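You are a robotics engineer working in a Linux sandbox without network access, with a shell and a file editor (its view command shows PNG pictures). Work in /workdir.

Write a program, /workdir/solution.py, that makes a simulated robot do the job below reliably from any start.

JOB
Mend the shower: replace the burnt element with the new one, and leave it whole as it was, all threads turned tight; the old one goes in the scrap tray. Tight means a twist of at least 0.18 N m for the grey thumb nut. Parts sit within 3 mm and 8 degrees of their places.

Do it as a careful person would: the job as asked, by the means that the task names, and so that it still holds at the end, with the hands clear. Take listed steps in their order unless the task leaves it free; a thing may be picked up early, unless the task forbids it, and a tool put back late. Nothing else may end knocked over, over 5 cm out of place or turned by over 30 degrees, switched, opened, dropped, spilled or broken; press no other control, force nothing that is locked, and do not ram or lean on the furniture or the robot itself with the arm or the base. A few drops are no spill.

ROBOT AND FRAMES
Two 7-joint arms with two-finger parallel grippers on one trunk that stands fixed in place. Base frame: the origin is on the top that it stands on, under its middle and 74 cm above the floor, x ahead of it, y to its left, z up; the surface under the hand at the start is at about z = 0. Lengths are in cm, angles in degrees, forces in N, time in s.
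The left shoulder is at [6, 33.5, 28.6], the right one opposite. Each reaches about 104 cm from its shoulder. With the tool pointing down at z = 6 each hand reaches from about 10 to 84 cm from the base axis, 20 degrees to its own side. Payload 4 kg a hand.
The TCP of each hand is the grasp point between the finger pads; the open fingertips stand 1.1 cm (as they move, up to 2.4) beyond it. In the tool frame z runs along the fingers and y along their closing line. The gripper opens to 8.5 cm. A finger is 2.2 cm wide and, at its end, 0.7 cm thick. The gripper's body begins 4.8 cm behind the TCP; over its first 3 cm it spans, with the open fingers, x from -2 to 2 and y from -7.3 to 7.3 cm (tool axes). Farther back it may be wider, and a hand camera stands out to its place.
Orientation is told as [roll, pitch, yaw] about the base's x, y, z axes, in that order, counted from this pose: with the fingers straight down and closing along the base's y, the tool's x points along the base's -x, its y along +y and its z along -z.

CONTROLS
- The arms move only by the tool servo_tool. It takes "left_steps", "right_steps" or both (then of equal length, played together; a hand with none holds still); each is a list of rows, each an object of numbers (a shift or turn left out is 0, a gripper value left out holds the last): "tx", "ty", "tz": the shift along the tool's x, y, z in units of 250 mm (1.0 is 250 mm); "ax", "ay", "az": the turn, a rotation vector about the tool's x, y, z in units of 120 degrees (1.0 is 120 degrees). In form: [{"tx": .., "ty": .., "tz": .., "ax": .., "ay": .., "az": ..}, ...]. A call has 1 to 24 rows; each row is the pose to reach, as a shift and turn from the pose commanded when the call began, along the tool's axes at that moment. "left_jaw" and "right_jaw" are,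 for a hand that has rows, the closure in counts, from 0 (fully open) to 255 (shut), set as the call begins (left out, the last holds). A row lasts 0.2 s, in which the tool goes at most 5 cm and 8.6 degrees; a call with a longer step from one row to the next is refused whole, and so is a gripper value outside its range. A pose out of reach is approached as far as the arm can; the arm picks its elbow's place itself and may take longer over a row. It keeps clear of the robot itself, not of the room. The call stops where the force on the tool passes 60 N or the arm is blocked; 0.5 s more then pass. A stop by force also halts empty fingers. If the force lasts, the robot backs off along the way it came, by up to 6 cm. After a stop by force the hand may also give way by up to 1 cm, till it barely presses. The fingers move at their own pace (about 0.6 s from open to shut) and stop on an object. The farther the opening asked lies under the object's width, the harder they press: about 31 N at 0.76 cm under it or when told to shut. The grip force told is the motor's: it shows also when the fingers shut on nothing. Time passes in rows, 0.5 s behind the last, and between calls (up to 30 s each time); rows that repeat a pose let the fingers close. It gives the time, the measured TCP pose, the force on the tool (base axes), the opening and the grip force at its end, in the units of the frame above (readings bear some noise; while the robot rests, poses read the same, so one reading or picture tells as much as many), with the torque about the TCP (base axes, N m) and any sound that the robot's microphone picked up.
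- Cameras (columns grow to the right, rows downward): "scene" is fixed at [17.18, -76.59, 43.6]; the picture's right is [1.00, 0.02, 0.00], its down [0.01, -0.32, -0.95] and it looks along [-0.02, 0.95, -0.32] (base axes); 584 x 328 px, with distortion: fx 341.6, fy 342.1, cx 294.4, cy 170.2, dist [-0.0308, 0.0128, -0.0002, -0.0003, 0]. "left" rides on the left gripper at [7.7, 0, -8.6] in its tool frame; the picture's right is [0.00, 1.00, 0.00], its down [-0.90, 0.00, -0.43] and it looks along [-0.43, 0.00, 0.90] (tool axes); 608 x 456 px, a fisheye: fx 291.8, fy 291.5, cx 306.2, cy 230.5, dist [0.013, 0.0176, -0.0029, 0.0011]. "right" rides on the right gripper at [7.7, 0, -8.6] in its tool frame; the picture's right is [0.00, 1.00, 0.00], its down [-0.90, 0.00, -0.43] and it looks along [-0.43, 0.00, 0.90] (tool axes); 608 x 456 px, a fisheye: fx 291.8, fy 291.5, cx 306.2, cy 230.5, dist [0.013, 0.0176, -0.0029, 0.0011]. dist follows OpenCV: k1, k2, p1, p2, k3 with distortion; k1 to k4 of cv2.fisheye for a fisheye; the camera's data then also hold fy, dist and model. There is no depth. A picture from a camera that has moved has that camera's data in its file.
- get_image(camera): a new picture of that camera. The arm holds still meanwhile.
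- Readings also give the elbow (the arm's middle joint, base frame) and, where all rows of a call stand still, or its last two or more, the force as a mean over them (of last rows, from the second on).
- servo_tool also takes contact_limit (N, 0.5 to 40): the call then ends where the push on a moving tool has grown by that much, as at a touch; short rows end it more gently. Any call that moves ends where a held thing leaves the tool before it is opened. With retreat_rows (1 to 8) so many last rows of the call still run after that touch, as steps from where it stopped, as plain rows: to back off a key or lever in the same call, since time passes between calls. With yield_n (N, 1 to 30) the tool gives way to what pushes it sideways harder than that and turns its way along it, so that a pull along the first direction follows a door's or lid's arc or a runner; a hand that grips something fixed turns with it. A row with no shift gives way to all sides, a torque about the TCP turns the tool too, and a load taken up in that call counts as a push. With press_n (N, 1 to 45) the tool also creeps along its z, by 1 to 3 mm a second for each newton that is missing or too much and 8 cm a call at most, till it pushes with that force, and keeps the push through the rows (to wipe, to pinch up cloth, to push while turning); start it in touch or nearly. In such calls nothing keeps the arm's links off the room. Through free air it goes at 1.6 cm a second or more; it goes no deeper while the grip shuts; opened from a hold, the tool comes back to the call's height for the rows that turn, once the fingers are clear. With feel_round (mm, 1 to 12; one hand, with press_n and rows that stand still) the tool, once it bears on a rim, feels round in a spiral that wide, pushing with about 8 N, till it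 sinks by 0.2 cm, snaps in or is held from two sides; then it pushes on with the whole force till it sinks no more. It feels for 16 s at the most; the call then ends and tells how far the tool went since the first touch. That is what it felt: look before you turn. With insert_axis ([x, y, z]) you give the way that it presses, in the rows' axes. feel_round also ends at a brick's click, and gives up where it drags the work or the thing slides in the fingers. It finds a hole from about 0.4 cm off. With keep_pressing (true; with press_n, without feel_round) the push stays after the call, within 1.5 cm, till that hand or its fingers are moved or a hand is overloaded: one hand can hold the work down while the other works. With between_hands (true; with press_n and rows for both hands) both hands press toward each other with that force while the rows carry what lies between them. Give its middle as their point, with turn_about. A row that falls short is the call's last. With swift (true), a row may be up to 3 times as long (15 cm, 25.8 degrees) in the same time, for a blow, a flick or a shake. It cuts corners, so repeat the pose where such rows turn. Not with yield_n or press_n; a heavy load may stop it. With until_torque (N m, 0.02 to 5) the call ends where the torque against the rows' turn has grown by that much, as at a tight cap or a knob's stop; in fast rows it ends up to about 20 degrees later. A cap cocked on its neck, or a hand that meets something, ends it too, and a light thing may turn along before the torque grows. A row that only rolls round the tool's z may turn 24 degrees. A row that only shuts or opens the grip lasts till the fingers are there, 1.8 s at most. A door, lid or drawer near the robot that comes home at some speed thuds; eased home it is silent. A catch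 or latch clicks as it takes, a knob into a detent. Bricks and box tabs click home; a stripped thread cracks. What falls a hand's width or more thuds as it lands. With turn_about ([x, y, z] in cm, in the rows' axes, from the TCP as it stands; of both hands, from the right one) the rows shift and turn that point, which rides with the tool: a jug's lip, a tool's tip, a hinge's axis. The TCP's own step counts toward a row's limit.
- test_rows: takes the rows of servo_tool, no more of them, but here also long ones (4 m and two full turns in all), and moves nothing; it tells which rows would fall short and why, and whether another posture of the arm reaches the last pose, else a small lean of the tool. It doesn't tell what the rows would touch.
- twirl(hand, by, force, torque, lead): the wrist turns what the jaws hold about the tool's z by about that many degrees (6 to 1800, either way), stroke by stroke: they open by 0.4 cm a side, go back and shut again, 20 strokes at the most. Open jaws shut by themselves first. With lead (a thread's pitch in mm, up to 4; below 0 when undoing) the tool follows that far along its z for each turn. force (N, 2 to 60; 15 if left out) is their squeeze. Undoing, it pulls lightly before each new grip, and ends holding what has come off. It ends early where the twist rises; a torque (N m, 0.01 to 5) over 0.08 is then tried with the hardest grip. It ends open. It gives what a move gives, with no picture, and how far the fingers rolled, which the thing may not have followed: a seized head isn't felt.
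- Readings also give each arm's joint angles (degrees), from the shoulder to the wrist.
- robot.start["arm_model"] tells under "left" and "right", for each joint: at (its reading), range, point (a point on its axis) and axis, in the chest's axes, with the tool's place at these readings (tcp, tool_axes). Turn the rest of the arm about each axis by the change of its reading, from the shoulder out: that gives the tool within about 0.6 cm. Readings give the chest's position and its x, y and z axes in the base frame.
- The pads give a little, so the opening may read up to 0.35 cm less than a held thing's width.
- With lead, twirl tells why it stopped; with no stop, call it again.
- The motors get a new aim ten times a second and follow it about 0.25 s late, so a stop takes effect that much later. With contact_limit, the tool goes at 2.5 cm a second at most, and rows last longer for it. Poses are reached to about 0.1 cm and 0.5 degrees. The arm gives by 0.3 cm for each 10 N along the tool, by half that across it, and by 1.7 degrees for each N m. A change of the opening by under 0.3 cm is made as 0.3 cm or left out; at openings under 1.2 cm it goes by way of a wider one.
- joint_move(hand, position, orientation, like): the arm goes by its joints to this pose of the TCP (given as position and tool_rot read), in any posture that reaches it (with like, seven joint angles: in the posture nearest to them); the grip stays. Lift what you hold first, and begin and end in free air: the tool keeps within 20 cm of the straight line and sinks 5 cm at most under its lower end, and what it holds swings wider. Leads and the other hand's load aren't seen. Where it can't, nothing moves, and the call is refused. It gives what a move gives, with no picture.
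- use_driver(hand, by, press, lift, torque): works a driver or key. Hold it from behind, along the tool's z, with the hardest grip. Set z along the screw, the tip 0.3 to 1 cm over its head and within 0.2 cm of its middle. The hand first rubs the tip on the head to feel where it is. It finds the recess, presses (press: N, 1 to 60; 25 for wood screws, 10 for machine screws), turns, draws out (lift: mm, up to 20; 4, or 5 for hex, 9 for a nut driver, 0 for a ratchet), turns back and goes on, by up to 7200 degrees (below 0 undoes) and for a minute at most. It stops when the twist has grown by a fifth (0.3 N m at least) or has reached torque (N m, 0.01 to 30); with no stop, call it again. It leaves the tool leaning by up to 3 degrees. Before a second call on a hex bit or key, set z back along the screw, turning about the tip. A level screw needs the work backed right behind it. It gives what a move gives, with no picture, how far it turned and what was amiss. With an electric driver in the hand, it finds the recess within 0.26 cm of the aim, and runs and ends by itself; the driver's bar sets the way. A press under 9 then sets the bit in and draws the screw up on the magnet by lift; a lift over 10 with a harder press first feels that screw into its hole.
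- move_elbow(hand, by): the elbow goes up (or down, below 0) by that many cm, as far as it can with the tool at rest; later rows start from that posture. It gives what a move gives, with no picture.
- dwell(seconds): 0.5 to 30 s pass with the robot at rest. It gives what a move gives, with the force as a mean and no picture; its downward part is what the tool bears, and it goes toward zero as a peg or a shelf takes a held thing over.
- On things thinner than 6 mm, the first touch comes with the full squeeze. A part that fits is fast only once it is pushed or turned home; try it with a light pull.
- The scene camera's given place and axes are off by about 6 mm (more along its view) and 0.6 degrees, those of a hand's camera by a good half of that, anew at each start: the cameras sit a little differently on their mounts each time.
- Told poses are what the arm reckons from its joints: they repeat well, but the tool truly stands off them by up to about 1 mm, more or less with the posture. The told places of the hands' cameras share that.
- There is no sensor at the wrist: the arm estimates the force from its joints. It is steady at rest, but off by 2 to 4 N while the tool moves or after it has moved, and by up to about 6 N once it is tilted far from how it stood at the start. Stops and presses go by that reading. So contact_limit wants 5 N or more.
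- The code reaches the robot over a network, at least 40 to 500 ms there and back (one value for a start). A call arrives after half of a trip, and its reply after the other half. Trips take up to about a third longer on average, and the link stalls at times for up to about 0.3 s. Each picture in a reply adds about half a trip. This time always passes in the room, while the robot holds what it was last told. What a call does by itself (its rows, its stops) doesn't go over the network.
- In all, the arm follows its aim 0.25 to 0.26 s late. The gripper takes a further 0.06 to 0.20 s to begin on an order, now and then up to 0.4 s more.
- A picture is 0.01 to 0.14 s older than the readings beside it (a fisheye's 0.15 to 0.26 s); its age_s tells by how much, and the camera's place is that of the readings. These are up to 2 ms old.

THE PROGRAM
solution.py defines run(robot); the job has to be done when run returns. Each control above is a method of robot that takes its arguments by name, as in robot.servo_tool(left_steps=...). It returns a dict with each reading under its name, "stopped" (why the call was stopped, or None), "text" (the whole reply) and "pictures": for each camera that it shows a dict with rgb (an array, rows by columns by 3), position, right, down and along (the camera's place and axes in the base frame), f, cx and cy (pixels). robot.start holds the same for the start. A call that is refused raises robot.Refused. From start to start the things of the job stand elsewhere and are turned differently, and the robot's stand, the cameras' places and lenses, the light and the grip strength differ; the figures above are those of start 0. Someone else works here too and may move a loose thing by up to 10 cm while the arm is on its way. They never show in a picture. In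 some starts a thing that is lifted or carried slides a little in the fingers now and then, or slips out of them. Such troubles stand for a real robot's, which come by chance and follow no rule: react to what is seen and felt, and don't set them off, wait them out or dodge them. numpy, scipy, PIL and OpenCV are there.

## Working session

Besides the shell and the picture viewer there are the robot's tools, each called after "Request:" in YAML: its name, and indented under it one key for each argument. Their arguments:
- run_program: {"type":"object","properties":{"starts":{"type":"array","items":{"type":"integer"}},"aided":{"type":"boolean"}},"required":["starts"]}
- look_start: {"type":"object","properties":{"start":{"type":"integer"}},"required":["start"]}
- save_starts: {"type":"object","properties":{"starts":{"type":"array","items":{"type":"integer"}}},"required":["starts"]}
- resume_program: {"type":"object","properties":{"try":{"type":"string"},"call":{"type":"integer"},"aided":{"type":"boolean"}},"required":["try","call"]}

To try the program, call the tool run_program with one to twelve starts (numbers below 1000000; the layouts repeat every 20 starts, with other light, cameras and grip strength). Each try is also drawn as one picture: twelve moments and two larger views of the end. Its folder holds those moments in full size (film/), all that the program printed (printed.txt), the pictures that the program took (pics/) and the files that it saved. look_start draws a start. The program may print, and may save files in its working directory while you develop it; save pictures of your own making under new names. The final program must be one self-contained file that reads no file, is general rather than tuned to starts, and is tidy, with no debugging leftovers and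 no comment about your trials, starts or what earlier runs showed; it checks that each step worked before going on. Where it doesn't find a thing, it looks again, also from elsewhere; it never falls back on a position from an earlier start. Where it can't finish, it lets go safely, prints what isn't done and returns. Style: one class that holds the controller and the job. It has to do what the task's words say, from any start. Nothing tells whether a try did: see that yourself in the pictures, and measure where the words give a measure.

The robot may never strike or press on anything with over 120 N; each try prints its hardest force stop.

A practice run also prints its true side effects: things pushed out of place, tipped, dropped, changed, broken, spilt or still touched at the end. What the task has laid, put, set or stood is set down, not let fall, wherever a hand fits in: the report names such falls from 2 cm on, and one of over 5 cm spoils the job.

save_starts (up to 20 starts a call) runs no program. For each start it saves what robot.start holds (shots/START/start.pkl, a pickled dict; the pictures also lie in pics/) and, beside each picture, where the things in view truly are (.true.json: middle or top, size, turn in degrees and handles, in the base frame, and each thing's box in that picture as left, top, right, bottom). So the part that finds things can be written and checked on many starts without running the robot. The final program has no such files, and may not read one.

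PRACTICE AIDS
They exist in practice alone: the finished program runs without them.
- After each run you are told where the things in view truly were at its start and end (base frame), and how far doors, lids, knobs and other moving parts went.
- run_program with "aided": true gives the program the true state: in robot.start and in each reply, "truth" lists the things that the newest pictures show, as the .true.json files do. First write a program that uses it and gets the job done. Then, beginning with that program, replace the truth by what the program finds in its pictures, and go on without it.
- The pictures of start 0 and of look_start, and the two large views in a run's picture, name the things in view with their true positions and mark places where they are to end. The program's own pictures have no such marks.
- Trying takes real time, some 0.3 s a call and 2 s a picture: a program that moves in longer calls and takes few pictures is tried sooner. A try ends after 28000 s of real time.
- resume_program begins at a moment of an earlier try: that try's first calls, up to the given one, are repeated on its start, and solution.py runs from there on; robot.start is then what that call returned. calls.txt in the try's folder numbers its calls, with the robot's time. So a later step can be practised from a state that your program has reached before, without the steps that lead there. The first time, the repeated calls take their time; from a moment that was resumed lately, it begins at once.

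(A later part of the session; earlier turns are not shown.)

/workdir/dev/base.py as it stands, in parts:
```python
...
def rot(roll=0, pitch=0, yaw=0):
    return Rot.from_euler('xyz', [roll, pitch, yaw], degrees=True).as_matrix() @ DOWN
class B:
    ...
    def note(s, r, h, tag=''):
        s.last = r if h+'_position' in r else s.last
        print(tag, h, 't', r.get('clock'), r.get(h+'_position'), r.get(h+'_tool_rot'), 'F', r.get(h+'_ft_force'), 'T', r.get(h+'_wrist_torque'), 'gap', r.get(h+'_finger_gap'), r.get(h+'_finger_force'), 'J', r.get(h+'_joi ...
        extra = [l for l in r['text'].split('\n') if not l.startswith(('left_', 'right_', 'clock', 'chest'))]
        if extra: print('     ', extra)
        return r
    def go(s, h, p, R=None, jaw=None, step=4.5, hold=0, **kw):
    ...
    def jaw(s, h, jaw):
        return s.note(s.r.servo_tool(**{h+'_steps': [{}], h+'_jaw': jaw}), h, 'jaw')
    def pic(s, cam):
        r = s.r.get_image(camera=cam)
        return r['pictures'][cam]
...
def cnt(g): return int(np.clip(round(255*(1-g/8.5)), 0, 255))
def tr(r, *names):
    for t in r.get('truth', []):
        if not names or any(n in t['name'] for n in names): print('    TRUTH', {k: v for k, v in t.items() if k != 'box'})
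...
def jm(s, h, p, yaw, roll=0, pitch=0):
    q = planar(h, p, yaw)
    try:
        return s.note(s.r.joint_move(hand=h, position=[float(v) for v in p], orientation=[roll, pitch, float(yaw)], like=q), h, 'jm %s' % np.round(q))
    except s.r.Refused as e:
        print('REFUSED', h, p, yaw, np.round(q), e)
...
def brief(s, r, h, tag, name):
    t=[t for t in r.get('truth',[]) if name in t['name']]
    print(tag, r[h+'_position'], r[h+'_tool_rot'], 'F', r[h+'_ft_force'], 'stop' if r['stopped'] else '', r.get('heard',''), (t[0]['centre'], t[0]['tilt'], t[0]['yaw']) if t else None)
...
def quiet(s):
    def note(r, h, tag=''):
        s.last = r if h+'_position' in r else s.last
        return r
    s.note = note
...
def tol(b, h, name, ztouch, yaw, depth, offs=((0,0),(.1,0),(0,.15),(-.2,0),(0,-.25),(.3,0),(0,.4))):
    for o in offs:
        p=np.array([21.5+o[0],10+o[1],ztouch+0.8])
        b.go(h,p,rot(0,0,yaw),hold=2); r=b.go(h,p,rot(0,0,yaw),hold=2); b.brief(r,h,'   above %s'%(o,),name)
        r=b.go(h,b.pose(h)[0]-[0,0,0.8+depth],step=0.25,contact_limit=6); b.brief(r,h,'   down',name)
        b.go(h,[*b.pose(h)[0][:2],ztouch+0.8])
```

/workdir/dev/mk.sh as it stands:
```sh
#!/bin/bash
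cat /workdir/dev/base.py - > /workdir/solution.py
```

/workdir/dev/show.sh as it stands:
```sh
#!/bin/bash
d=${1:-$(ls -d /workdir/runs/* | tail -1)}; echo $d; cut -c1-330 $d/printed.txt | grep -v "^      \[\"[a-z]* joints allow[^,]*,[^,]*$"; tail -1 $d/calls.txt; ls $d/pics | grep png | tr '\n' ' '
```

```bash
cd /workdir; grep -n get_image runs/011_start0/calls.txt | tail -4; dev/mk.sh <<'E'
def run(robot):
    b = B(robot); h='right'; b.quiet()
    if 'right_position' not in robot.start: b.last = robot.dwell(seconds=0.5)
    r=b.go(h,[21.5,10,12.9],step=0.5,hold=2); b.brief(r,h,'on','new')
    for i in range(14):
        r=b.note(robot.servo_tool(right_steps=[dict(tz=0.1/25)]*3),h); b.brief(r,h,'push','new')
        if r[h+'_ft_force'][2]>30: break
    tr(robot.get_image(camera=h),'new')
    for i in range(14):
        r=b.note(robot.servo_tool(right_steps=[dict(tz=-0.1/25)]*3),h); b.brief(r,h,'pull','new')
        if r[h+'_ft_force'][2]<-5: break
    r=b.note(robot.servo_tool(right_steps=[dict(tz=0.15/25)]*3),h); b.brief(r,h,'relax','new')
    r=b.jaw(h,cnt(5.5)); b.brief(r,h,'open','new')
    b.go(h,[21.5,10,24]); tr(robot.get_image(camera=h),'new')
    b.jm(h,[33.1,-8,22],-90); b.jaw(h,cnt(7.5)); b.go(h,[33.1,-8,5.2],hold=2); b.go(h,[33.1,-8,5.2],hold=2); r=b.jaw(h,255); b.brief(r,h,'grip','blue')
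    b.go(h,[33.1,-8,24]); b.jm(h,[21.5,10,24],-60); tr(robot.get_image(camera=h),'blue')
    b.go(h,[21.5,10,17.5],hold=2);b.go(h,[21.5,10,17.5],hold=2)
    r=b.go(h,[21.5,10,12.0],step=0.4,contact_limit=10); b.brief(r,h,'on','blue')
    r=b.jaw(h,cnt(7)); b.brief(r,h,'open','blue')
    b.go(h,[21.5,10,24]); tr(robot.get_image(camera=h),'blue','red')
    b.jm(h,[36.1,-27.9,22],-90); b.jaw(h,cnt(5)); b.go(h,[36.1,-27.9,7.5],hold=2); b.go(h,[36.1,-27.9,7.5],hold=2); r=b.jaw(h,255); b.brief(r,h,'grip','rose')
    b.go(h,[36.1,-27.9,27]); b.jm(h,[21.5,10,27],-60); tr(robot.get_image(camera=h),'rose')
    tol(b,h,'rose',19.4,-60,1.5)
    b.go(h,[21.5,10,20.2],hold=2);b.go(h,[21.5,10,20.2],hold=2)
    r=b.go(h,[21.5,10,16.0],step=0.4,contact_limit=10); b.brief(r,h,'on','rose')
    r=b.jaw(h,cnt(5)); b.brief(r,h,'open','rose')
    b.go(h,[21.5,10,24]); tr(robot.get_image(camera=h),'rose')
    b.jm(h,[34,-18,22],-90); b.go(h,[34,-18,2.7],hold=2); b.go(h,[34,-18,2.7],hold=2); r=b.jaw(h,255); b.brief(r,h,'grip','nut')
    b.go(h,[34,-18,24]); b.jm(h,[21.5,10,24],-120); tr(robot.get_image(camera=h),'nut')
    tol(b,h,'nut',19.3,-120,1.0)
E
```

```text
173:173 494.7 s get_image
219:219 573.3 s get_image
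223:223 578.2 s get_image
231:231 600.0 s get_image
```

Request:
resume_program:
  try: "011_start0"
  call: 218
  aided: true

```text
start 0: the program ran to its end; ended at 786 s after 122 calls; force stops 0; side effects: yd shower nut is still touched; picture: runs/012_start0/film.png
truly, at the start (base frame, cm): shower rose middle [21.5, 10.0, 12.4], turned -90.0 degrees; new element middle [19.8, 27.4, 2.2], turned 166.0 degrees; grey thumb nut middle [21.5, 10.0, 16.5], turned -90.0 degrees; scrap top [16.6, -15.6, 0.4], turned -66.0 degrees; leaflet middle [50.2, 6.9, 13.3], turned -74.0 degrees
truly, at the end (base frame, cm): blue heating chamber middle [21.5, 10.0, 10.5], turned -60.0 degrees; red sealing ring middle [21.6, 10.1, 13.3], turned -60.0 degrees; shower rose middle [21.5, 10.0, 12.4], turned -60.0 degrees; new element middle [21.5, 10.0, 10.0], turned 150.0 degrees; grey thumb nut middle [21.5, 10.5, 18.3], turned 56.0 degrees; scrap top [16.6, -15.6, 0.4], turned -66.0 degrees; leaflet middle [50.2, 6.9, 13.3], turned -74.0 degrees; scrap tray middle [16.6, -15.6, 1.5], turned -66.0 degrees
85, 9.98, 20.21] [0.0, 0.0, -60.0] F [-1.6, 1.5, -2.3]   ([21.8, 10.0, 16.0], 0, -60.0)
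   down [21.76, 9.99, 19.49] [-0.2, 0.0, -60.0] F [-0.3, -0.3, -0.2] stop  ([21.7, 10.0, 15.2], 0, -60.0)
   above (0, 0.4) [21.44, 10.41, 20.22] [0.3, -0.2, -60.0] F [0.5, -1.3, -2.9]   ([21.4, 10.5, 16.0], 0, -60.0)
   down [21.42, 10.39, 19.66] [0.2, -0.3, -60.0] F [-0.8, 2.4, -1.1] stop  ([21.4, 10.4, 15.4], 0, -60.0)
on [21.49, 9.96, 16.67] [0.2, -0.2, -60.0] F [0.5, 0.5, 0.0] stop  ([21.5, 10.0, 12.4], 0, -60.0)
open [21.48, 9.96, 16.66] [0.2, -0.3, -60.0] F [0.1, 1.1, -0.7]   ([21.5, 10.0, 12.4], 0, -60.0)
    TRUTH {'name': 'shower rose', 'centre': [21.5, 10.0, 12.4], 'size': [12.6, 12.6, 6.3], 'yaw': -60.0, 'tilt': 0, 'foot_top_z': [9.3, 15.6]}
grip [34.03, -18.0, 2.73] [0.0, 0.0, -89.9] F [1.1, 1.7, -1.6]   ([34.0, -18.0, 1.0], 0, 87.0)
    TRUTH {'name': 'grey thumb nut', 'centre': [21.5, 10.1, 22.2], 'size': [3.4, 3.4, 1.9], 'yaw': 57.0, 'tilt': 0, 'foot_top_z': [21.2, 23.1]}
   above (0, 0) [21.53, 9.98, 20.12] [0.1, 0.1, -120.0] F [0.5, 2.2, -0.7]   ([21.5, 10.0, 18.4], 0, 57.0)
   down [21.52, 9.94, 19.07] [0.1, 0.1, -119.9] F [0.9, 2.5, -2.0] stop  ([21.5, 10.0, 17.3], 0, 57.0)
   above (0.1, 0) [21.55, 9.95, 20.08] [-0.3, -0.2, -119.9] F [0.7, 1.6, -3.9]   ([21.5, 10.0, 18.3], 0, 57.0)
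   down [21.54, 9.97, 19.08] [-0.2, -0.2, -120.0] F [-0.6, 2.4, -0.5] stop  ([21.5, 10.0, 17.3], 0, 56.0)
   above (0, 0.15) [21.58, 10.07, 20.11] [-0.3, -0.1, -119.9] F [0.1, 0.4, -2.2]   ([21.6, 10.1, 18.3], 0, 56.0)
   down [21.58, 10.13, 19.45] [-0.3, -0.2, -120.0] F [-2.4, 0.5, -2.7] stop  ([21.5, 10.2, 17.7], 0, 56.0)
   above (-0.2, 0) [21.24, 10.01, 20.1] [0.1, 0.1, -120.0] F [2.3, 1.3, -2.4]   ([21.2, 10.1, 18.3], 0, 56.0)
   down [21.21, 10.01, 19.54] [0.1, 0.1, -120.0] F [0.5, 0.8, -2.3] stop  ([21.2, 10.1, 17.7], 0, 56.0)
   above (0, -0.25) [21.5, 9.74, 20.13] [0.4, -0.3, -120.0] F [1.0, 0.7, -3.0]   ([21.5, 9.8, 18.4], 1, 56.0)
   down [21.5, 9.8, 19.47] [0.4, -0.3, -120.0] F [-1.0, -1.8, -0.8] stop  ([21.5, 9.8, 17.7], 1, 56.0)
   above (0.3, 0) [21.79, 10.02, 20.09] [-0.3, -0.1, -120.0] F [-1.0, 0.9, -2.1]   ([21.8, 10.1, 18.3], 0, 56.0)
   down [21.79, 10.02, 19.52] [-0.3, -0.2, -120.0] F [0.5, 0.1, -1.8] stop  ([21.8, 10.1, 17.8], 0, 56.0)
   above (0, 0.4) [21.53, 10.38, 20.11] [0.1, 0.1, -120.0] F [-0.1, -0.6, -2.6]   ([21.5, 10.4, 18.3], 0, 56.0)
   down [21.49, 10.43, 19.54] [0.1, 0.1, -120.0] F [-1.4, -0.6, -3.3] stop  ([21.5, 10.5, 17.8], 0, 56.0)
```

```bash
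cd /workdir; dev/show.sh | grep -v "leaflet\|scrap" | cut -c1-150
```

```text
/workdir/runs/012_start0
on [21.42, 10.01, 12.9] [-0.1, -0.1, 120.1] F [0.1, 0.6, -2.8]   ([21.4, 10.0, 10.4], 1, 150.0)
push [21.46, 10.0, 12.79] [-0.1, -0.1, 120.1] F [-0.1, 1.9, -1.9]   ([21.5, 10.0, 10.3], 1, 150.0)
push [21.46, 10.01, 12.68] [-0.2, -0.1, 120.1] F [1.6, 1.1, -2.0]   ([21.5, 10.0, 10.2], 0, 150.0)
push [21.47, 10.01, 12.67] [-0.1, -0.1, 120.1] F [0.7, 1.0, -1.5]   ([21.5, 10.0, 10.2], 0, 150.0)
push [21.46, 10.0, 12.58] [-0.1, -0.1, 120.1] F [0.4, 1.0, 1.4]   ([21.5, 10.0, 10.1], 0, 150.0)
push [21.47, 10.01, 12.57] [-0.1, -0.1, 120.1] F [0.2, 1.0, 3.9]   ([21.5, 10.0, 10.1], 0, 150.0)
push [21.48, 10.03, 12.57] [-0.1, -0.1, 120.1] F [0.0, 0.5, 6.1]   ([21.5, 10.0, 10.1], 0, 150.0)
push [21.49, 10.03, 12.57] [-0.1, -0.1, 120.1] F [0.1, 0.4, 5.9]   ([21.5, 10.0, 10.1], 0, 150.0)
push [21.5, 10.04, 12.56] [-0.1, -0.1, 120.1] F [-0.2, -0.3, 8.0]   ([21.5, 10.0, 10.1], 0, 150.0)
push [21.49, 10.04, 12.56] [-0.2, 0.0, 120.0] F [0.7, -0.7, 9.6]   ([21.5, 10.0, 10.1], 0, 150.0)
push [21.5, 10.05, 12.56] [-0.1, -0.1, 120.1] F [-0.4, -1.5, 12.2]   ([21.5, 10.0, 10.1], 0, 150.0)
push [21.52, 10.08, 12.57] [-0.2, -0.1, 120.0] F [0.5, -1.9, 13.6]   ([21.5, 10.1, 10.1], 0, 150.0)
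push [21.54, 10.08, 12.57] [-0.1, -0.1, 120.1] F [-0.7, -2.7, 16.0]   ([21.5, 10.1, 10.1], 0, 150.0)
push [21.5, 10.02, 12.45] [-0.1, -0.2, 120.0] F [2.0, -4.6, 14.6]  snap ([21.5, 10.0, 10.0], 0, 150.0)
push [21.5, 10.02, 12.45] [-0.1, -0.2, 120.0] F [0.7, -4.1, 16.8]   ([21.5, 10.0, 10.0], 0, 150.0)
    TRUTH {'name': 'new element', 'centre': [21.5, 10.0, 10.0], 'size': [3.8, 3.8, 4.4], 'yaw': 150.0, 'tilt': 0, 'foot_top_z': [7.8, 12.2]}
pull [21.5, 10.02, 12.45] [-0.1, -0.2, 120.1] F [1.0, -3.7, 14.7]   ([21.5, 10.0, 10.0], 0, 150.0)
pull [21.5, 10.02, 12.45] [-0.1, -0.2, 120.1] F [1.1, -3.3, 12.8]   ([21.5, 10.0, 10.0], 0, 150.0)
pull [21.5, 10.02, 12.45] [-0.1, -0.2, 120.0] F [1.3, -2.6, 10.7]   ([21.5, 10.0, 10.0], 0, 150.0)
pull [21.5, 10.02, 12.45] [-0.1, -0.2, 120.1] F [1.5, -1.9, 8.8]   ([21.5, 10.0, 10.0], 0, 150.0)
pull [21.5, 10.02, 12.45] [-0.1, -0.2, 120.1] F [1.6, -1.5, 6.9]   ([21.5, 10.0, 10.0], 0, 150.0)
pull [21.5, 10.02, 12.45] [-0.1, -0.2, 120.1] F [1.7, -0.9, 4.6]   ([21.5, 10.0, 10.0], 0, 150.0)
pull [21.5, 10.02, 12.45] [-0.1, -0.2, 120.1] F [1.9, -0.2, 2.9]   ([21.5, 10.0, 10.0], 0, 150.0)
pull [21.5, 10.02, 12.45] [-0.1, -0.2, 120.1] F [2.3, 0.3, 0.9]   ([21.5, 10.0, 10.0], 0, 150.0)
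pull [21.5, 10.02, 12.45] [-0.1, -0.2, 120.1] F [2.2, 0.9, -1.7]   ([21.5, 10.0, 10.0], 0, 150.0)
pull [21.5, 10.02, 12.45] [-0.1, -0.2, 120.1] F [2.3, 1.3, -4.6]   ([21.5, 10.0, 10.0], 0, 150.0)
pull [21.5, 10.02, 12.45] [-0.1, -0.2, 120.1] F [2.3, 1.3, -7.9]   ([21.5, 10.0, 10.0], 0, 150.0)
relax [21.5, 10.02, 12.45] [-0.1, -0.2, 120.1] F [1.7, 0.2, -2.7]   ([21.5, 10.0, 10.0], 0, 150.0)
open [21.51, 10.03, 12.45] [-0.1, -0.2, 120.1] F [2.1, 0.8, -2.1]   ([21.5, 10.0, 10.0], 0, 150.0)
    TRUTH {'name': 'new element', 'centre': [21.5, 10.0, 10.0], 'size': [3.8, 3.8, 4.4], 'yaw': 150.0, 'tilt': 0, 'foot_top_z': [7.8, 12.2]}
grip [33.14, -7.98, 5.2] [-0.1, 0.0, -90.1] F [0.7, 2.1, -2.2]   ([33.1, -8.0, 3.1], 0, -90.0)
    TRUTH {'name': 'blue heating chamber', 'centre': [21.5, 10.0, 21.9], 'size': [5.4, 5.3, 6.2], 'yaw': -60.0, 'tilt': 0, 'foot_top_z': [18.7, 25.0]}
on [21.5, 10.03, 12.59] [-0.1, 0.1, -60.1] F [-0.1, 1.2, -1.3] stop  ([21.5, 10.0, 10.5], 0, -60.0)
open [21.51, 10.04, 12.59] [-0.1, 0.1, -60.1] F [0.0, 1.5, -1.7]   ([21.5, 10.0, 10.5], 0, -60.0)
    TRUTH {'name': 'blue heating chamber', 'centre': [21.5, 10.0, 10.5], 'size': [5.4, 5.3, 6.2], 'yaw': -60.0, 'tilt': 0, 'foot_top_z': [7.4, 13.6]}
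    TRUTH {'name': 'red sealing ring', 'centre': [21.6, 10.0, 13.3], 'size': [4.0, 4.0, 1.0], 'yaw': -60.0, 'tilt': 0, 'foot_top_z': [12.8, 13.8]}
grip [36.12, -27.93, 7.41] [0.0, -0.2, -90.0] F [-0.4, 1.5, -0.4]   ([36.1, -27.9, 3.2], 0, -90.0)
    TRUTH {'name': 'shower rose', 'centre': [21.5, 10.1, 22.7], 'size': [12.6, 12.6, 6.3], 'yaw': -60.0, 'tilt': 0, 'foot_top_z': [19.5, 26.0]}
   above (0, 0) [21.52, 10.01, 20.11] [-0.4, -0.1, -60.0] F [-1.1, -0.2, -1.7]   ([21.4, 10.1, 15.9], 0, -60.0)
   down [21.56, 9.99, 17.88] [0.0, -0.2, -60.0] F [-1.4, 0.3, -1.3]   ([21.5, 10.1, 13.6], 0, -60.0)
   above (0.1, 0) [21.64, 9.96, 20.25] [0.0, 0.0, -60.0] F [1.5, 2.7, -2.8]   ([21.6, 10.0, 16.0], 0, -60.0)
   down [21.61, 9.98, 17.87] [-0.1, 0.0, -60.0] F [-3.7, 1.9, -2.4]   ([21.5, 10.0, 13.6], 0, -60.0)
   above (0, 0.15) [21.57, 10.11, 20.23] [0.0, 0.0, -60.0] F [-1.0, 2.4, -3.1]   ([21.5, 10.2, 16.0], 0, -60.0)
   down [21.55, 10.03, 19.37] [0.0, -0.1, -60.1] F [0.1, -1.8, -4.1] stop  ([21.5, 10.1, 15.1], 0, -60.0)
   above (-0.2, 0) [21.31, 10.0, 20.24] [0.0, 0.0, -60.0] F [-0.3, 1.9, -0.9]   ([21.3, 10.1, 16.0], 0, -60.0)
   down [21.35, 10.0, 19.49] [0.1, -0.1, -60.1] F [1.7, 0.5, -1.7] stop  ([21.3, 10.1, 15.3], 0, -60.0)
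   above (0, -0.25) [21.5, 9.75, 20.2] [0.0, 0.0, -60.0] F [0.2, 1.1, -2.2]   ([21.5, 9.8, 16.0], 0, -60.0)
   down [21.54, 9.86, 17.92] [0.1, 0.1, -60.0] F [-0.3, 3.9, -1.6]   ([21.5, 9.9, 13.7], 0, -60.0)
   above (0.3, 0) [21.85, 9.98, 20.21] [0.0, 0.0, -60.0] F [-1.6, 1.5, -2.3]   ([21.8, 10.0, 16.0], 0, -60.0)
   down [21.76, 9.99, 19.49] [-0.2, 0.0, -60.0] F [-0.3, -0.3, -0.2] stop  ([21.7, 10.0, 15.2], 0, -60.0)
   above (0, 0.4) [21.44, 10.41, 20.22] [0.3, -0.2, -60.0] F [0.5, -1.3, -2.9]   ([21.4, 10.5, 16.0], 0, -60.0)
   down [21.42, 10.39, 19.66] [0.2, -0.3, -60.0] F [-0.8, 2.4, -1.1] stop  ([21.4, 10.4, 15.4], 0, -60.0)
on [21.49, 9.96, 16.67] [0.2, -0.2, -60.0] F [0.5, 0.5, 0.0] stop  ([21.5, 10.0, 12.4], 0, -60.0)
open [21.48, 9.96, 16.66] [0.2, -0.3, -60.0] F [0.1, 1.1, -0.7]   ([21.5, 10.0, 12.4], 0, -60.0)
    TRUTH {'name': 'shower rose', 'centre': [21.5, 10.0, 12.4], 'size': [12.6, 12.6, 6.3], 'yaw': -60.0, 'tilt': 0, 'foot_top_z': [9.3, 15.6]}
grip [34.03, -18.0, 2.73] [0.0, 0.0, -89.9] F [1.1, 1.7, -1.6]   ([34.0, -18.0, 1.0], 0, 87.0)
    TRUTH {'name': 'grey thumb nut', 'centre': [21.5, 10.1, 22.2], 'size': [3.4, 3.4, 1.9], 'yaw': 57.0, 'tilt': 0, 'foot_top_z': [21.2, 23.1]}
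   above (0, 0) [21.53, 9.98, 20.12] [0.1, 0.1, -120.0] F [0.5, 2.2, -0.7]   ([21.5, 10.0, 18.4], 0, 57.0)
   down [21.52, 9.94, 19.07] [0.1, 0.1, -119.9] F [0.9, 2.5, -2.0] stop  ([21.5, 10.0, 17.3], 0, 57.0)
   above (0.1, 0) [21.55, 9.95, 20.08] [-0.3, -0.2, -119.9] F [0.7, 1.6, -3.9]   ([21.5, 10.0, 18.3], 0, 57.0)
   down [21.54, 9.97, 19.08] [-0.2, -0.2, -120.0] F [-0.6, 2.4, -0.5] stop  ([21.5, 10.0, 17.3], 0, 56.0)
   above (0, 0.15) [21.58, 10.07, 20.11] [-0.3, -0.1, -119.9] F [0.1, 0.4, -2.2]   ([21.6, 10.1, 18.3], 0, 56.0)
   down [21.58, 10.13, 19.45] [-0.3, -0.2, -120.0] F [-2.4, 0.5, -2.7] stop  ([21.5, 10.2, 17.7], 0, 56.0)
   above (-0.2, 0) [21.24, 10.01, 20.1] [0.1, 0.1, -120.0] F [2.3, 1.3, -2.4]   ([21.2, 10.1, 18.3], 0, 56.0)
   down [21.21, 10.01, 19.54] [0.1, 0.1, -120.0] F [0.5, 0.8, -2.3] stop  ([21.2, 10.1, 17.7], 0, 56.0)
   above (0, -0.25) [21.5, 9.74, 20.13] [0.4, -0.3, -120.0] F [1.0, 0.7, -3.0]   ([21.5, 9.8, 18.4], 1, 56.0)
   down [21.5, 9.8, 19.47] [0.4, -0.3, -120.0] F [-1.0, -1.8, -0.8] stop  ([21.5, 9.8, 17.7], 1, 56.0)
   above (0.3, 0) [21.79, 10.02, 20.09] [-0.3, -0.1, -120.0] F [-1.0, 0.9, -2.1]   ([21.8, 10.1, 18.3], 0, 56.0)
   down [21.79, 10.02, 19.52] [-0.3, -0.2, -120.0] F [0.5, 0.1, -1.8] stop  ([21.8, 10.1, 17.8], 0, 56.0)
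   above (0, 0.4) [21.53, 10.38, 20.11] [0.1, 0.1, -120.0] F [-0.1, -0.6, -2.6]   ([21.5, 10.4, 18.3], 0, 56.0)
   down [21.49, 10.43, 19.54] [0.1, 0.1, -120.0] F [-1.4, -0.6, -3.3] stop  ([21.5, 10.5, 17.8], 0, 56.0)
340 786.1 s servo_tool
269_right.png 285_right.png 293_right.png 300_right.png 308_right.png 344_right.png 351_right.png 
```

```bash
cd /workdir; dev/mk.sh <<'E'
def run(robot):
    b = B(robot); h='right'; b.quiet()
    if 'right_position' not in robot.start: b.last = robot.dwell(seconds=0.5)
    b.go(h,[21.5,10,20.1],rot(0,0,-120),hold=2);b.go(h,[21.5,10,20.1],rot(0,0,-120),hold=2)
    r=b.go(h,[21.5,10,18.5],step=0.25,contact_limit=7); b.brief(r,h,'on','nut')
    def tw(**k):
        r=b.note(robot.twirl(hand=h, **k),h); b.brief(r,h,'twirl %s'%k,'nut'); print('     ',r['clock'],r[h+'_wrist_torque'],r[h+'_finger_gap'],r[h+'_joint angles'],r['text'].split('\n')[-4:]); return r
    tw(by=360,force=20,lead=1.25,torque=0.2)
    for i in range(4):
        r=tw(by=900,force=20,lead=1.25,torque=0.2)
        if r['stopped']: break
    b.pic(h)
    for t in (0.2,0.3,0.4):
        tw(by=180,force=40,lead=1.25,torque=t)
E
```

```text
(no output)
```

Request:
resume_program:
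  try: "012_start0"
  call: 340
  aided: true

```text
start 0: the program ran to its end; ended at 1023 s after 11 calls; force stops 0; side effects: none; picture: runs/013_start0/film.png
truly, at the start (base frame, cm): shower rose middle [21.5, 10.0, 12.4], turned -90.0 degrees; new element middle [19.8, 27.4, 2.2], turned 166.0 degrees; grey thumb nut middle [21.5, 10.0, 16.5], turned -90.0 degrees; scrap top [16.6, -15.6, 0.4], turned -66.0 degrees; leaflet middle [50.2, 6.9, 13.3], turned -74.0 degrees
truly, at the end (base frame, cm): blue heating chamber middle [21.5, 10.0, 10.5], turned -60.0 degrees; red sealing ring middle [21.6, 10.1, 13.3], turned -60.0 degrees; shower rose middle [21.5, 10.0, 12.4], turned -60.0 degrees; new element middle [21.5, 10.0, 10.0], turned 150.0 degrees; grey thumb nut middle [21.5, 10.0, 16.5], turned 33.0 degrees; burnt element middle [36.1, -45.0, 2.2], turned -90.0 degrees; scrap top [16.6, -15.6, 0.4], turned -66.0 degrees; leaflet middle [50.2, 6.9, 13.3], turned -74.0 degrees; scrap tray middle [16.6, -15.6, 1.5], turned -66.0 degrees
, 28.59]', 'chest axes: [[1.0, 0.0, 0.0], [0.0, 1.0, 0.0], [0.0, 0.0, 1.0]]', 'fingers rolled: 360.0', 'strokes: 3']
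twirl {'by': 900, 'force': 20, 'lead': 1.25, 'torque': 0.2} [21.56, 10.01, 18.72] [0.3, -0.5, 60.0] F [-0.9, 0.4, -3.0]   ([21.5, 10.0, 16.9], 0, 56.0)
      874.1 [0.02, -0.09, 0.21] 5.08 [89.4, 27.9, 28.8, 96.1, -15.5, 59.4, -175.5] ['chest position: [0.01, 0.01, 28.59]', 'chest axes: [[1.0, 0.0, 0.0], [0.0, 1.0, 0.0], [0.0, 0.0, 1.0]]', 'fingers rolled: 720.0', 'strokes: 5']
twirl {'by': 900, 'force': 20, 'lead': 1.25, 'torque': 0.2} [21.54, 10.0, 18.58] [-0.4, -0.7, 60.4] F [0.7, 1.0, -1.2]   ([21.5, 10.0, 16.7], 0, 55.0)
      934.6 [-0.18, 0.19, 0.11] 5.08 [90.6, 28.1, 30.0, 96.5, -15.5, 58.9, -175.3] ['chest position: [0.01, 0.01, 28.59]', 'chest axes: [[1.0, 0.0, 0.0], [0.0, 1.0, 0.0], [0.0, 0.0, 1.0]]', 'fingers rolled: 720.0', 'strokes: 5']
twirl {'by': 900, 'force': 20, 'lead': 1.25, 'torque': 0.2} [21.48, 9.92, 18.52] [0.1, 0.3, -123.5] F [0.8, 1.3, -1.7] stop  ([21.5, 10.0, 16.5], 0, 41.0)
      984.4 [-0.19, 0.16, 0.01] 5.0 [59.2, 27.8, -16.0, 95.0, 9.0, 58.1, -21.7] ['chest axes: [[1.0, 0.0, 0.0], [0.0, 1.0, 0.0], [0.0, 0.0, 1.0]]', 'fingers rolled: 360.0', 'strokes: 5', 'stopped: the twist at the wrist rose to the torque asked for']
twirl {'by': 180, 'force': 40, 'lead': 1.25, 'torque': 0.2} [21.48, 9.92, 18.52] [0.1, 0.3, -124.9] F [0.6, 2.8, -1.3] stop  ([21.5, 10.0, 16.5], 0, 40.0)
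      997.4 [-0.4, 0.03, -0.01] 4.92 [59.3, 27.8, -15.8, 95.0, 8.8, 58.1, -22.9] ['chest axes: [[1.0, 0.0, 0.0], [0.0, 1.0, 0.0], [0.0, 0.0, 1.0]]', 'fingers rolled: 1.0', 'strokes: 2', 'stopped: the twist at the wrist rose to the torque asked for']
twirl {'by': 180, 'force': 40, 'lead': 1.25, 'torque': 0.3} [21.49, 9.93, 18.51] [0.0, 0.3, -126.1] F [0.5, 3.7, -2.1] stop  ([21.5, 10.0, 16.5], 0, 38.0)
      1010.3 [-0.62, 0.16, 0.07] 4.92 [59.5, 27.8, -15.5, 95.1, 8.6, 58.0, -23.9] ['chest axes: [[1.0, 0.0, 0.0], [0.0, 1.0, 0.0], [0.0, 0.0, 1.0]]', 'fingers rolled: 2.0', 'strokes: 2', 'stopped: the twist at the wrist rose to the torque asked for']
twirl {'by': 180, 'force': 40, 'lead': 1.25, 'torque': 0.4} [21.5, 9.95, 18.51] [0.0, 0.3, -132.0] F [0.6, 1.4, -2.8] stop  ([21.5, 10.0, 16.5], 0, 33.0)
      1023.2 [-0.39, 0.22, 0.27] 4.92 [60.4, 27.6, -14.1, 95.1, 7.8, 57.9, -29.1] ['chest axes: [[1.0, 0.0, 0.0], [0.0, 1.0, 0.0], [0.0, 0.0, 1.0]]', 'fingers rolled: 1.0', 'strokes: 2', 'stopped: the twist at the wrist rose to the torque asked for']
```

```bash
cd /workdir; dev/show.sh | grep -v "leaflet\|scrap"
```

```text
/workdir/runs/013_start0
on [21.51, 9.97, 19.09] [0.1, 0.1, -120.1] F [0.1, -0.4, 0.1] stop  ([21.5, 10.0, 17.3], 0, 56.0)
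twirl {'by': 360, 'force': 20, 'lead': 1.25, 'torque': 0.2} [21.52, 9.93, 18.99] [0.3, 0.1, 60.1] F [1.8, 1.2, -1.9]   ([21.5, 10.0, 17.2], 0, 56.0)
      814.5 [-0.11, 0.36, 0.02] 5.08 [90.2, 28.2, 30.2, 95.5, -16.2, 60.7, -174.7] ['chest position: [0.01, 0.01, 28.59]', 'chest axes: [[1.0, 0.0, 0.0], [0.0, 1.0, 0.0], [0.0, 0.0, 1.0]]', 'fingers rolled: 360.0', 'strokes: 3']
twirl {'by': 900, 'force': 20, 'lead': 1.25, 'torque': 0.2} [21.56, 10.01, 18.72] [0.3, -0.5, 60.0] F [-0.9, 0.4, -3.0]   ([21.5, 10.0, 16.9], 0, 56.0)
      874.1 [0.02, -0.09, 0.21] 5.08 [89.4, 27.9, 28.8, 96.1, -15.5, 59.4, -175.5] ['chest position: [0.01, 0.01, 28.59]', 'chest axes: [[1.0, 0.0, 0.0], [0.0, 1.0, 0.0], [0.0, 0.0, 1.0]]', 'fingers rolled: 720.0', 'strokes: 5']
twirl {'by': 900, 'force': 20, 'lead': 1.25, 'torque': 0.2} [21.54, 10.0, 18.58] [-0.4, -0.7, 60.4] F [0.7, 1.0, -1.2]   ([21.5, 10.0, 16.7], 0, 55.0)
      934.6 [-0.18, 0.19, 0.11] 5.08 [90.6, 28.1, 30.0, 96.5, -15.5, 58.9, -175.3] ['chest position: [0.01, 0.01, 28.59]', 'chest axes: [[1.0, 0.0, 0.0], [0.0, 1.0, 0.0], [0.0, 0.0, 1.0]]', 'fingers rolled: 720.0', 'strokes: 5']
twirl {'by': 900, 'force': 20, 'lead': 1.25, 'torque': 0.2} [21.48, 9.92, 18.52] [0.1, 0.3, -123.5] F [0.8, 1.3, -1.7] stop  ([21.5, 10.0, 16.5], 0, 41.0)
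      984.4 [-0.19, 0.16, 0.01] 5.0 [59.2, 27.8, -16.0, 95.0, 9.0, 58.1, -21.7] ['chest axes: [[1.0, 0.0, 0.0], [0.0, 1.0, 0.0], [0.0, 0.0, 1.0]]', 'fingers rolled: 360.0', 'strokes: 5', 'stopped: the twist at the wrist rose to the torque asked for']
twirl {'by': 180, 'force': 40, 'lead': 1.25, 'torque': 0.2} [21.48, 9.92, 18.52] [0.1, 0.3, -124.9] F [0.6, 2.8, -1.3] stop  ([21.5, 10.0, 16.5], 0, 40.0)
      997.4 [-0.4, 0.03, -0.01] 4.92 [59.3, 27.8, -15.8, 95.0, 8.8, 58.1, -22.9] ['chest axes: [[1.0, 0.0, 0.0], [0.0, 1.0, 0.0], [0.0, 0.0, 1.0]]', 'fingers rolled: 1.0', 'strokes: 2', 'stopped: the twist at the wrist rose to the torque asked for']
twirl {'by': 180, 'force': 40, 'lead': 1.25, 'torque': 0.3} [21.49, 9.93, 18.51] [0.0, 0.3, -126.1] F [0.5, 3.7, -2.1] stop  ([21.5, 10.0, 16.5], 0, 38.0)
      1010.3 [-0.62, 0.16, 0.07] 4.92 [59.5, 27.8, -15.5, 95.1, 8.6, 58.0, -23.9] ['chest axes: [[1.0, 0.0, 0.0], [0.0, 1.0, 0.0], [0.0, 0.0, 1.0]]', 'fingers rolled: 2.0', 'strokes: 2', 'stopped: the twist at the wrist rose to the torque asked for']
twirl {'by': 180, 'force': 40, 'lead': 1.25, 'torque': 0.4} [21.5, 9.95, 18.51] [0.0, 0.3, -132.0] F [0.6, 1.4, -2.8] stop  ([21.5, 10.0, 16.5], 0, 33.0)
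      1023.2 [-0.39, 0.22, 0.27] 4.92 [60.4, 27.6, -14.1, 95.1, 7.8, 57.9, -29.1] ['chest axes: [[1.0, 0.0, 0.0], [0.0, 1.0, 0.0], [0.0, 0.0, 1.0]]', 'fingers rolled: 1.0', 'strokes: 2', 'stopped: the twist at the wrist rose to the torque asked for']
351 1023.2 s twirl
393_right.png 
```

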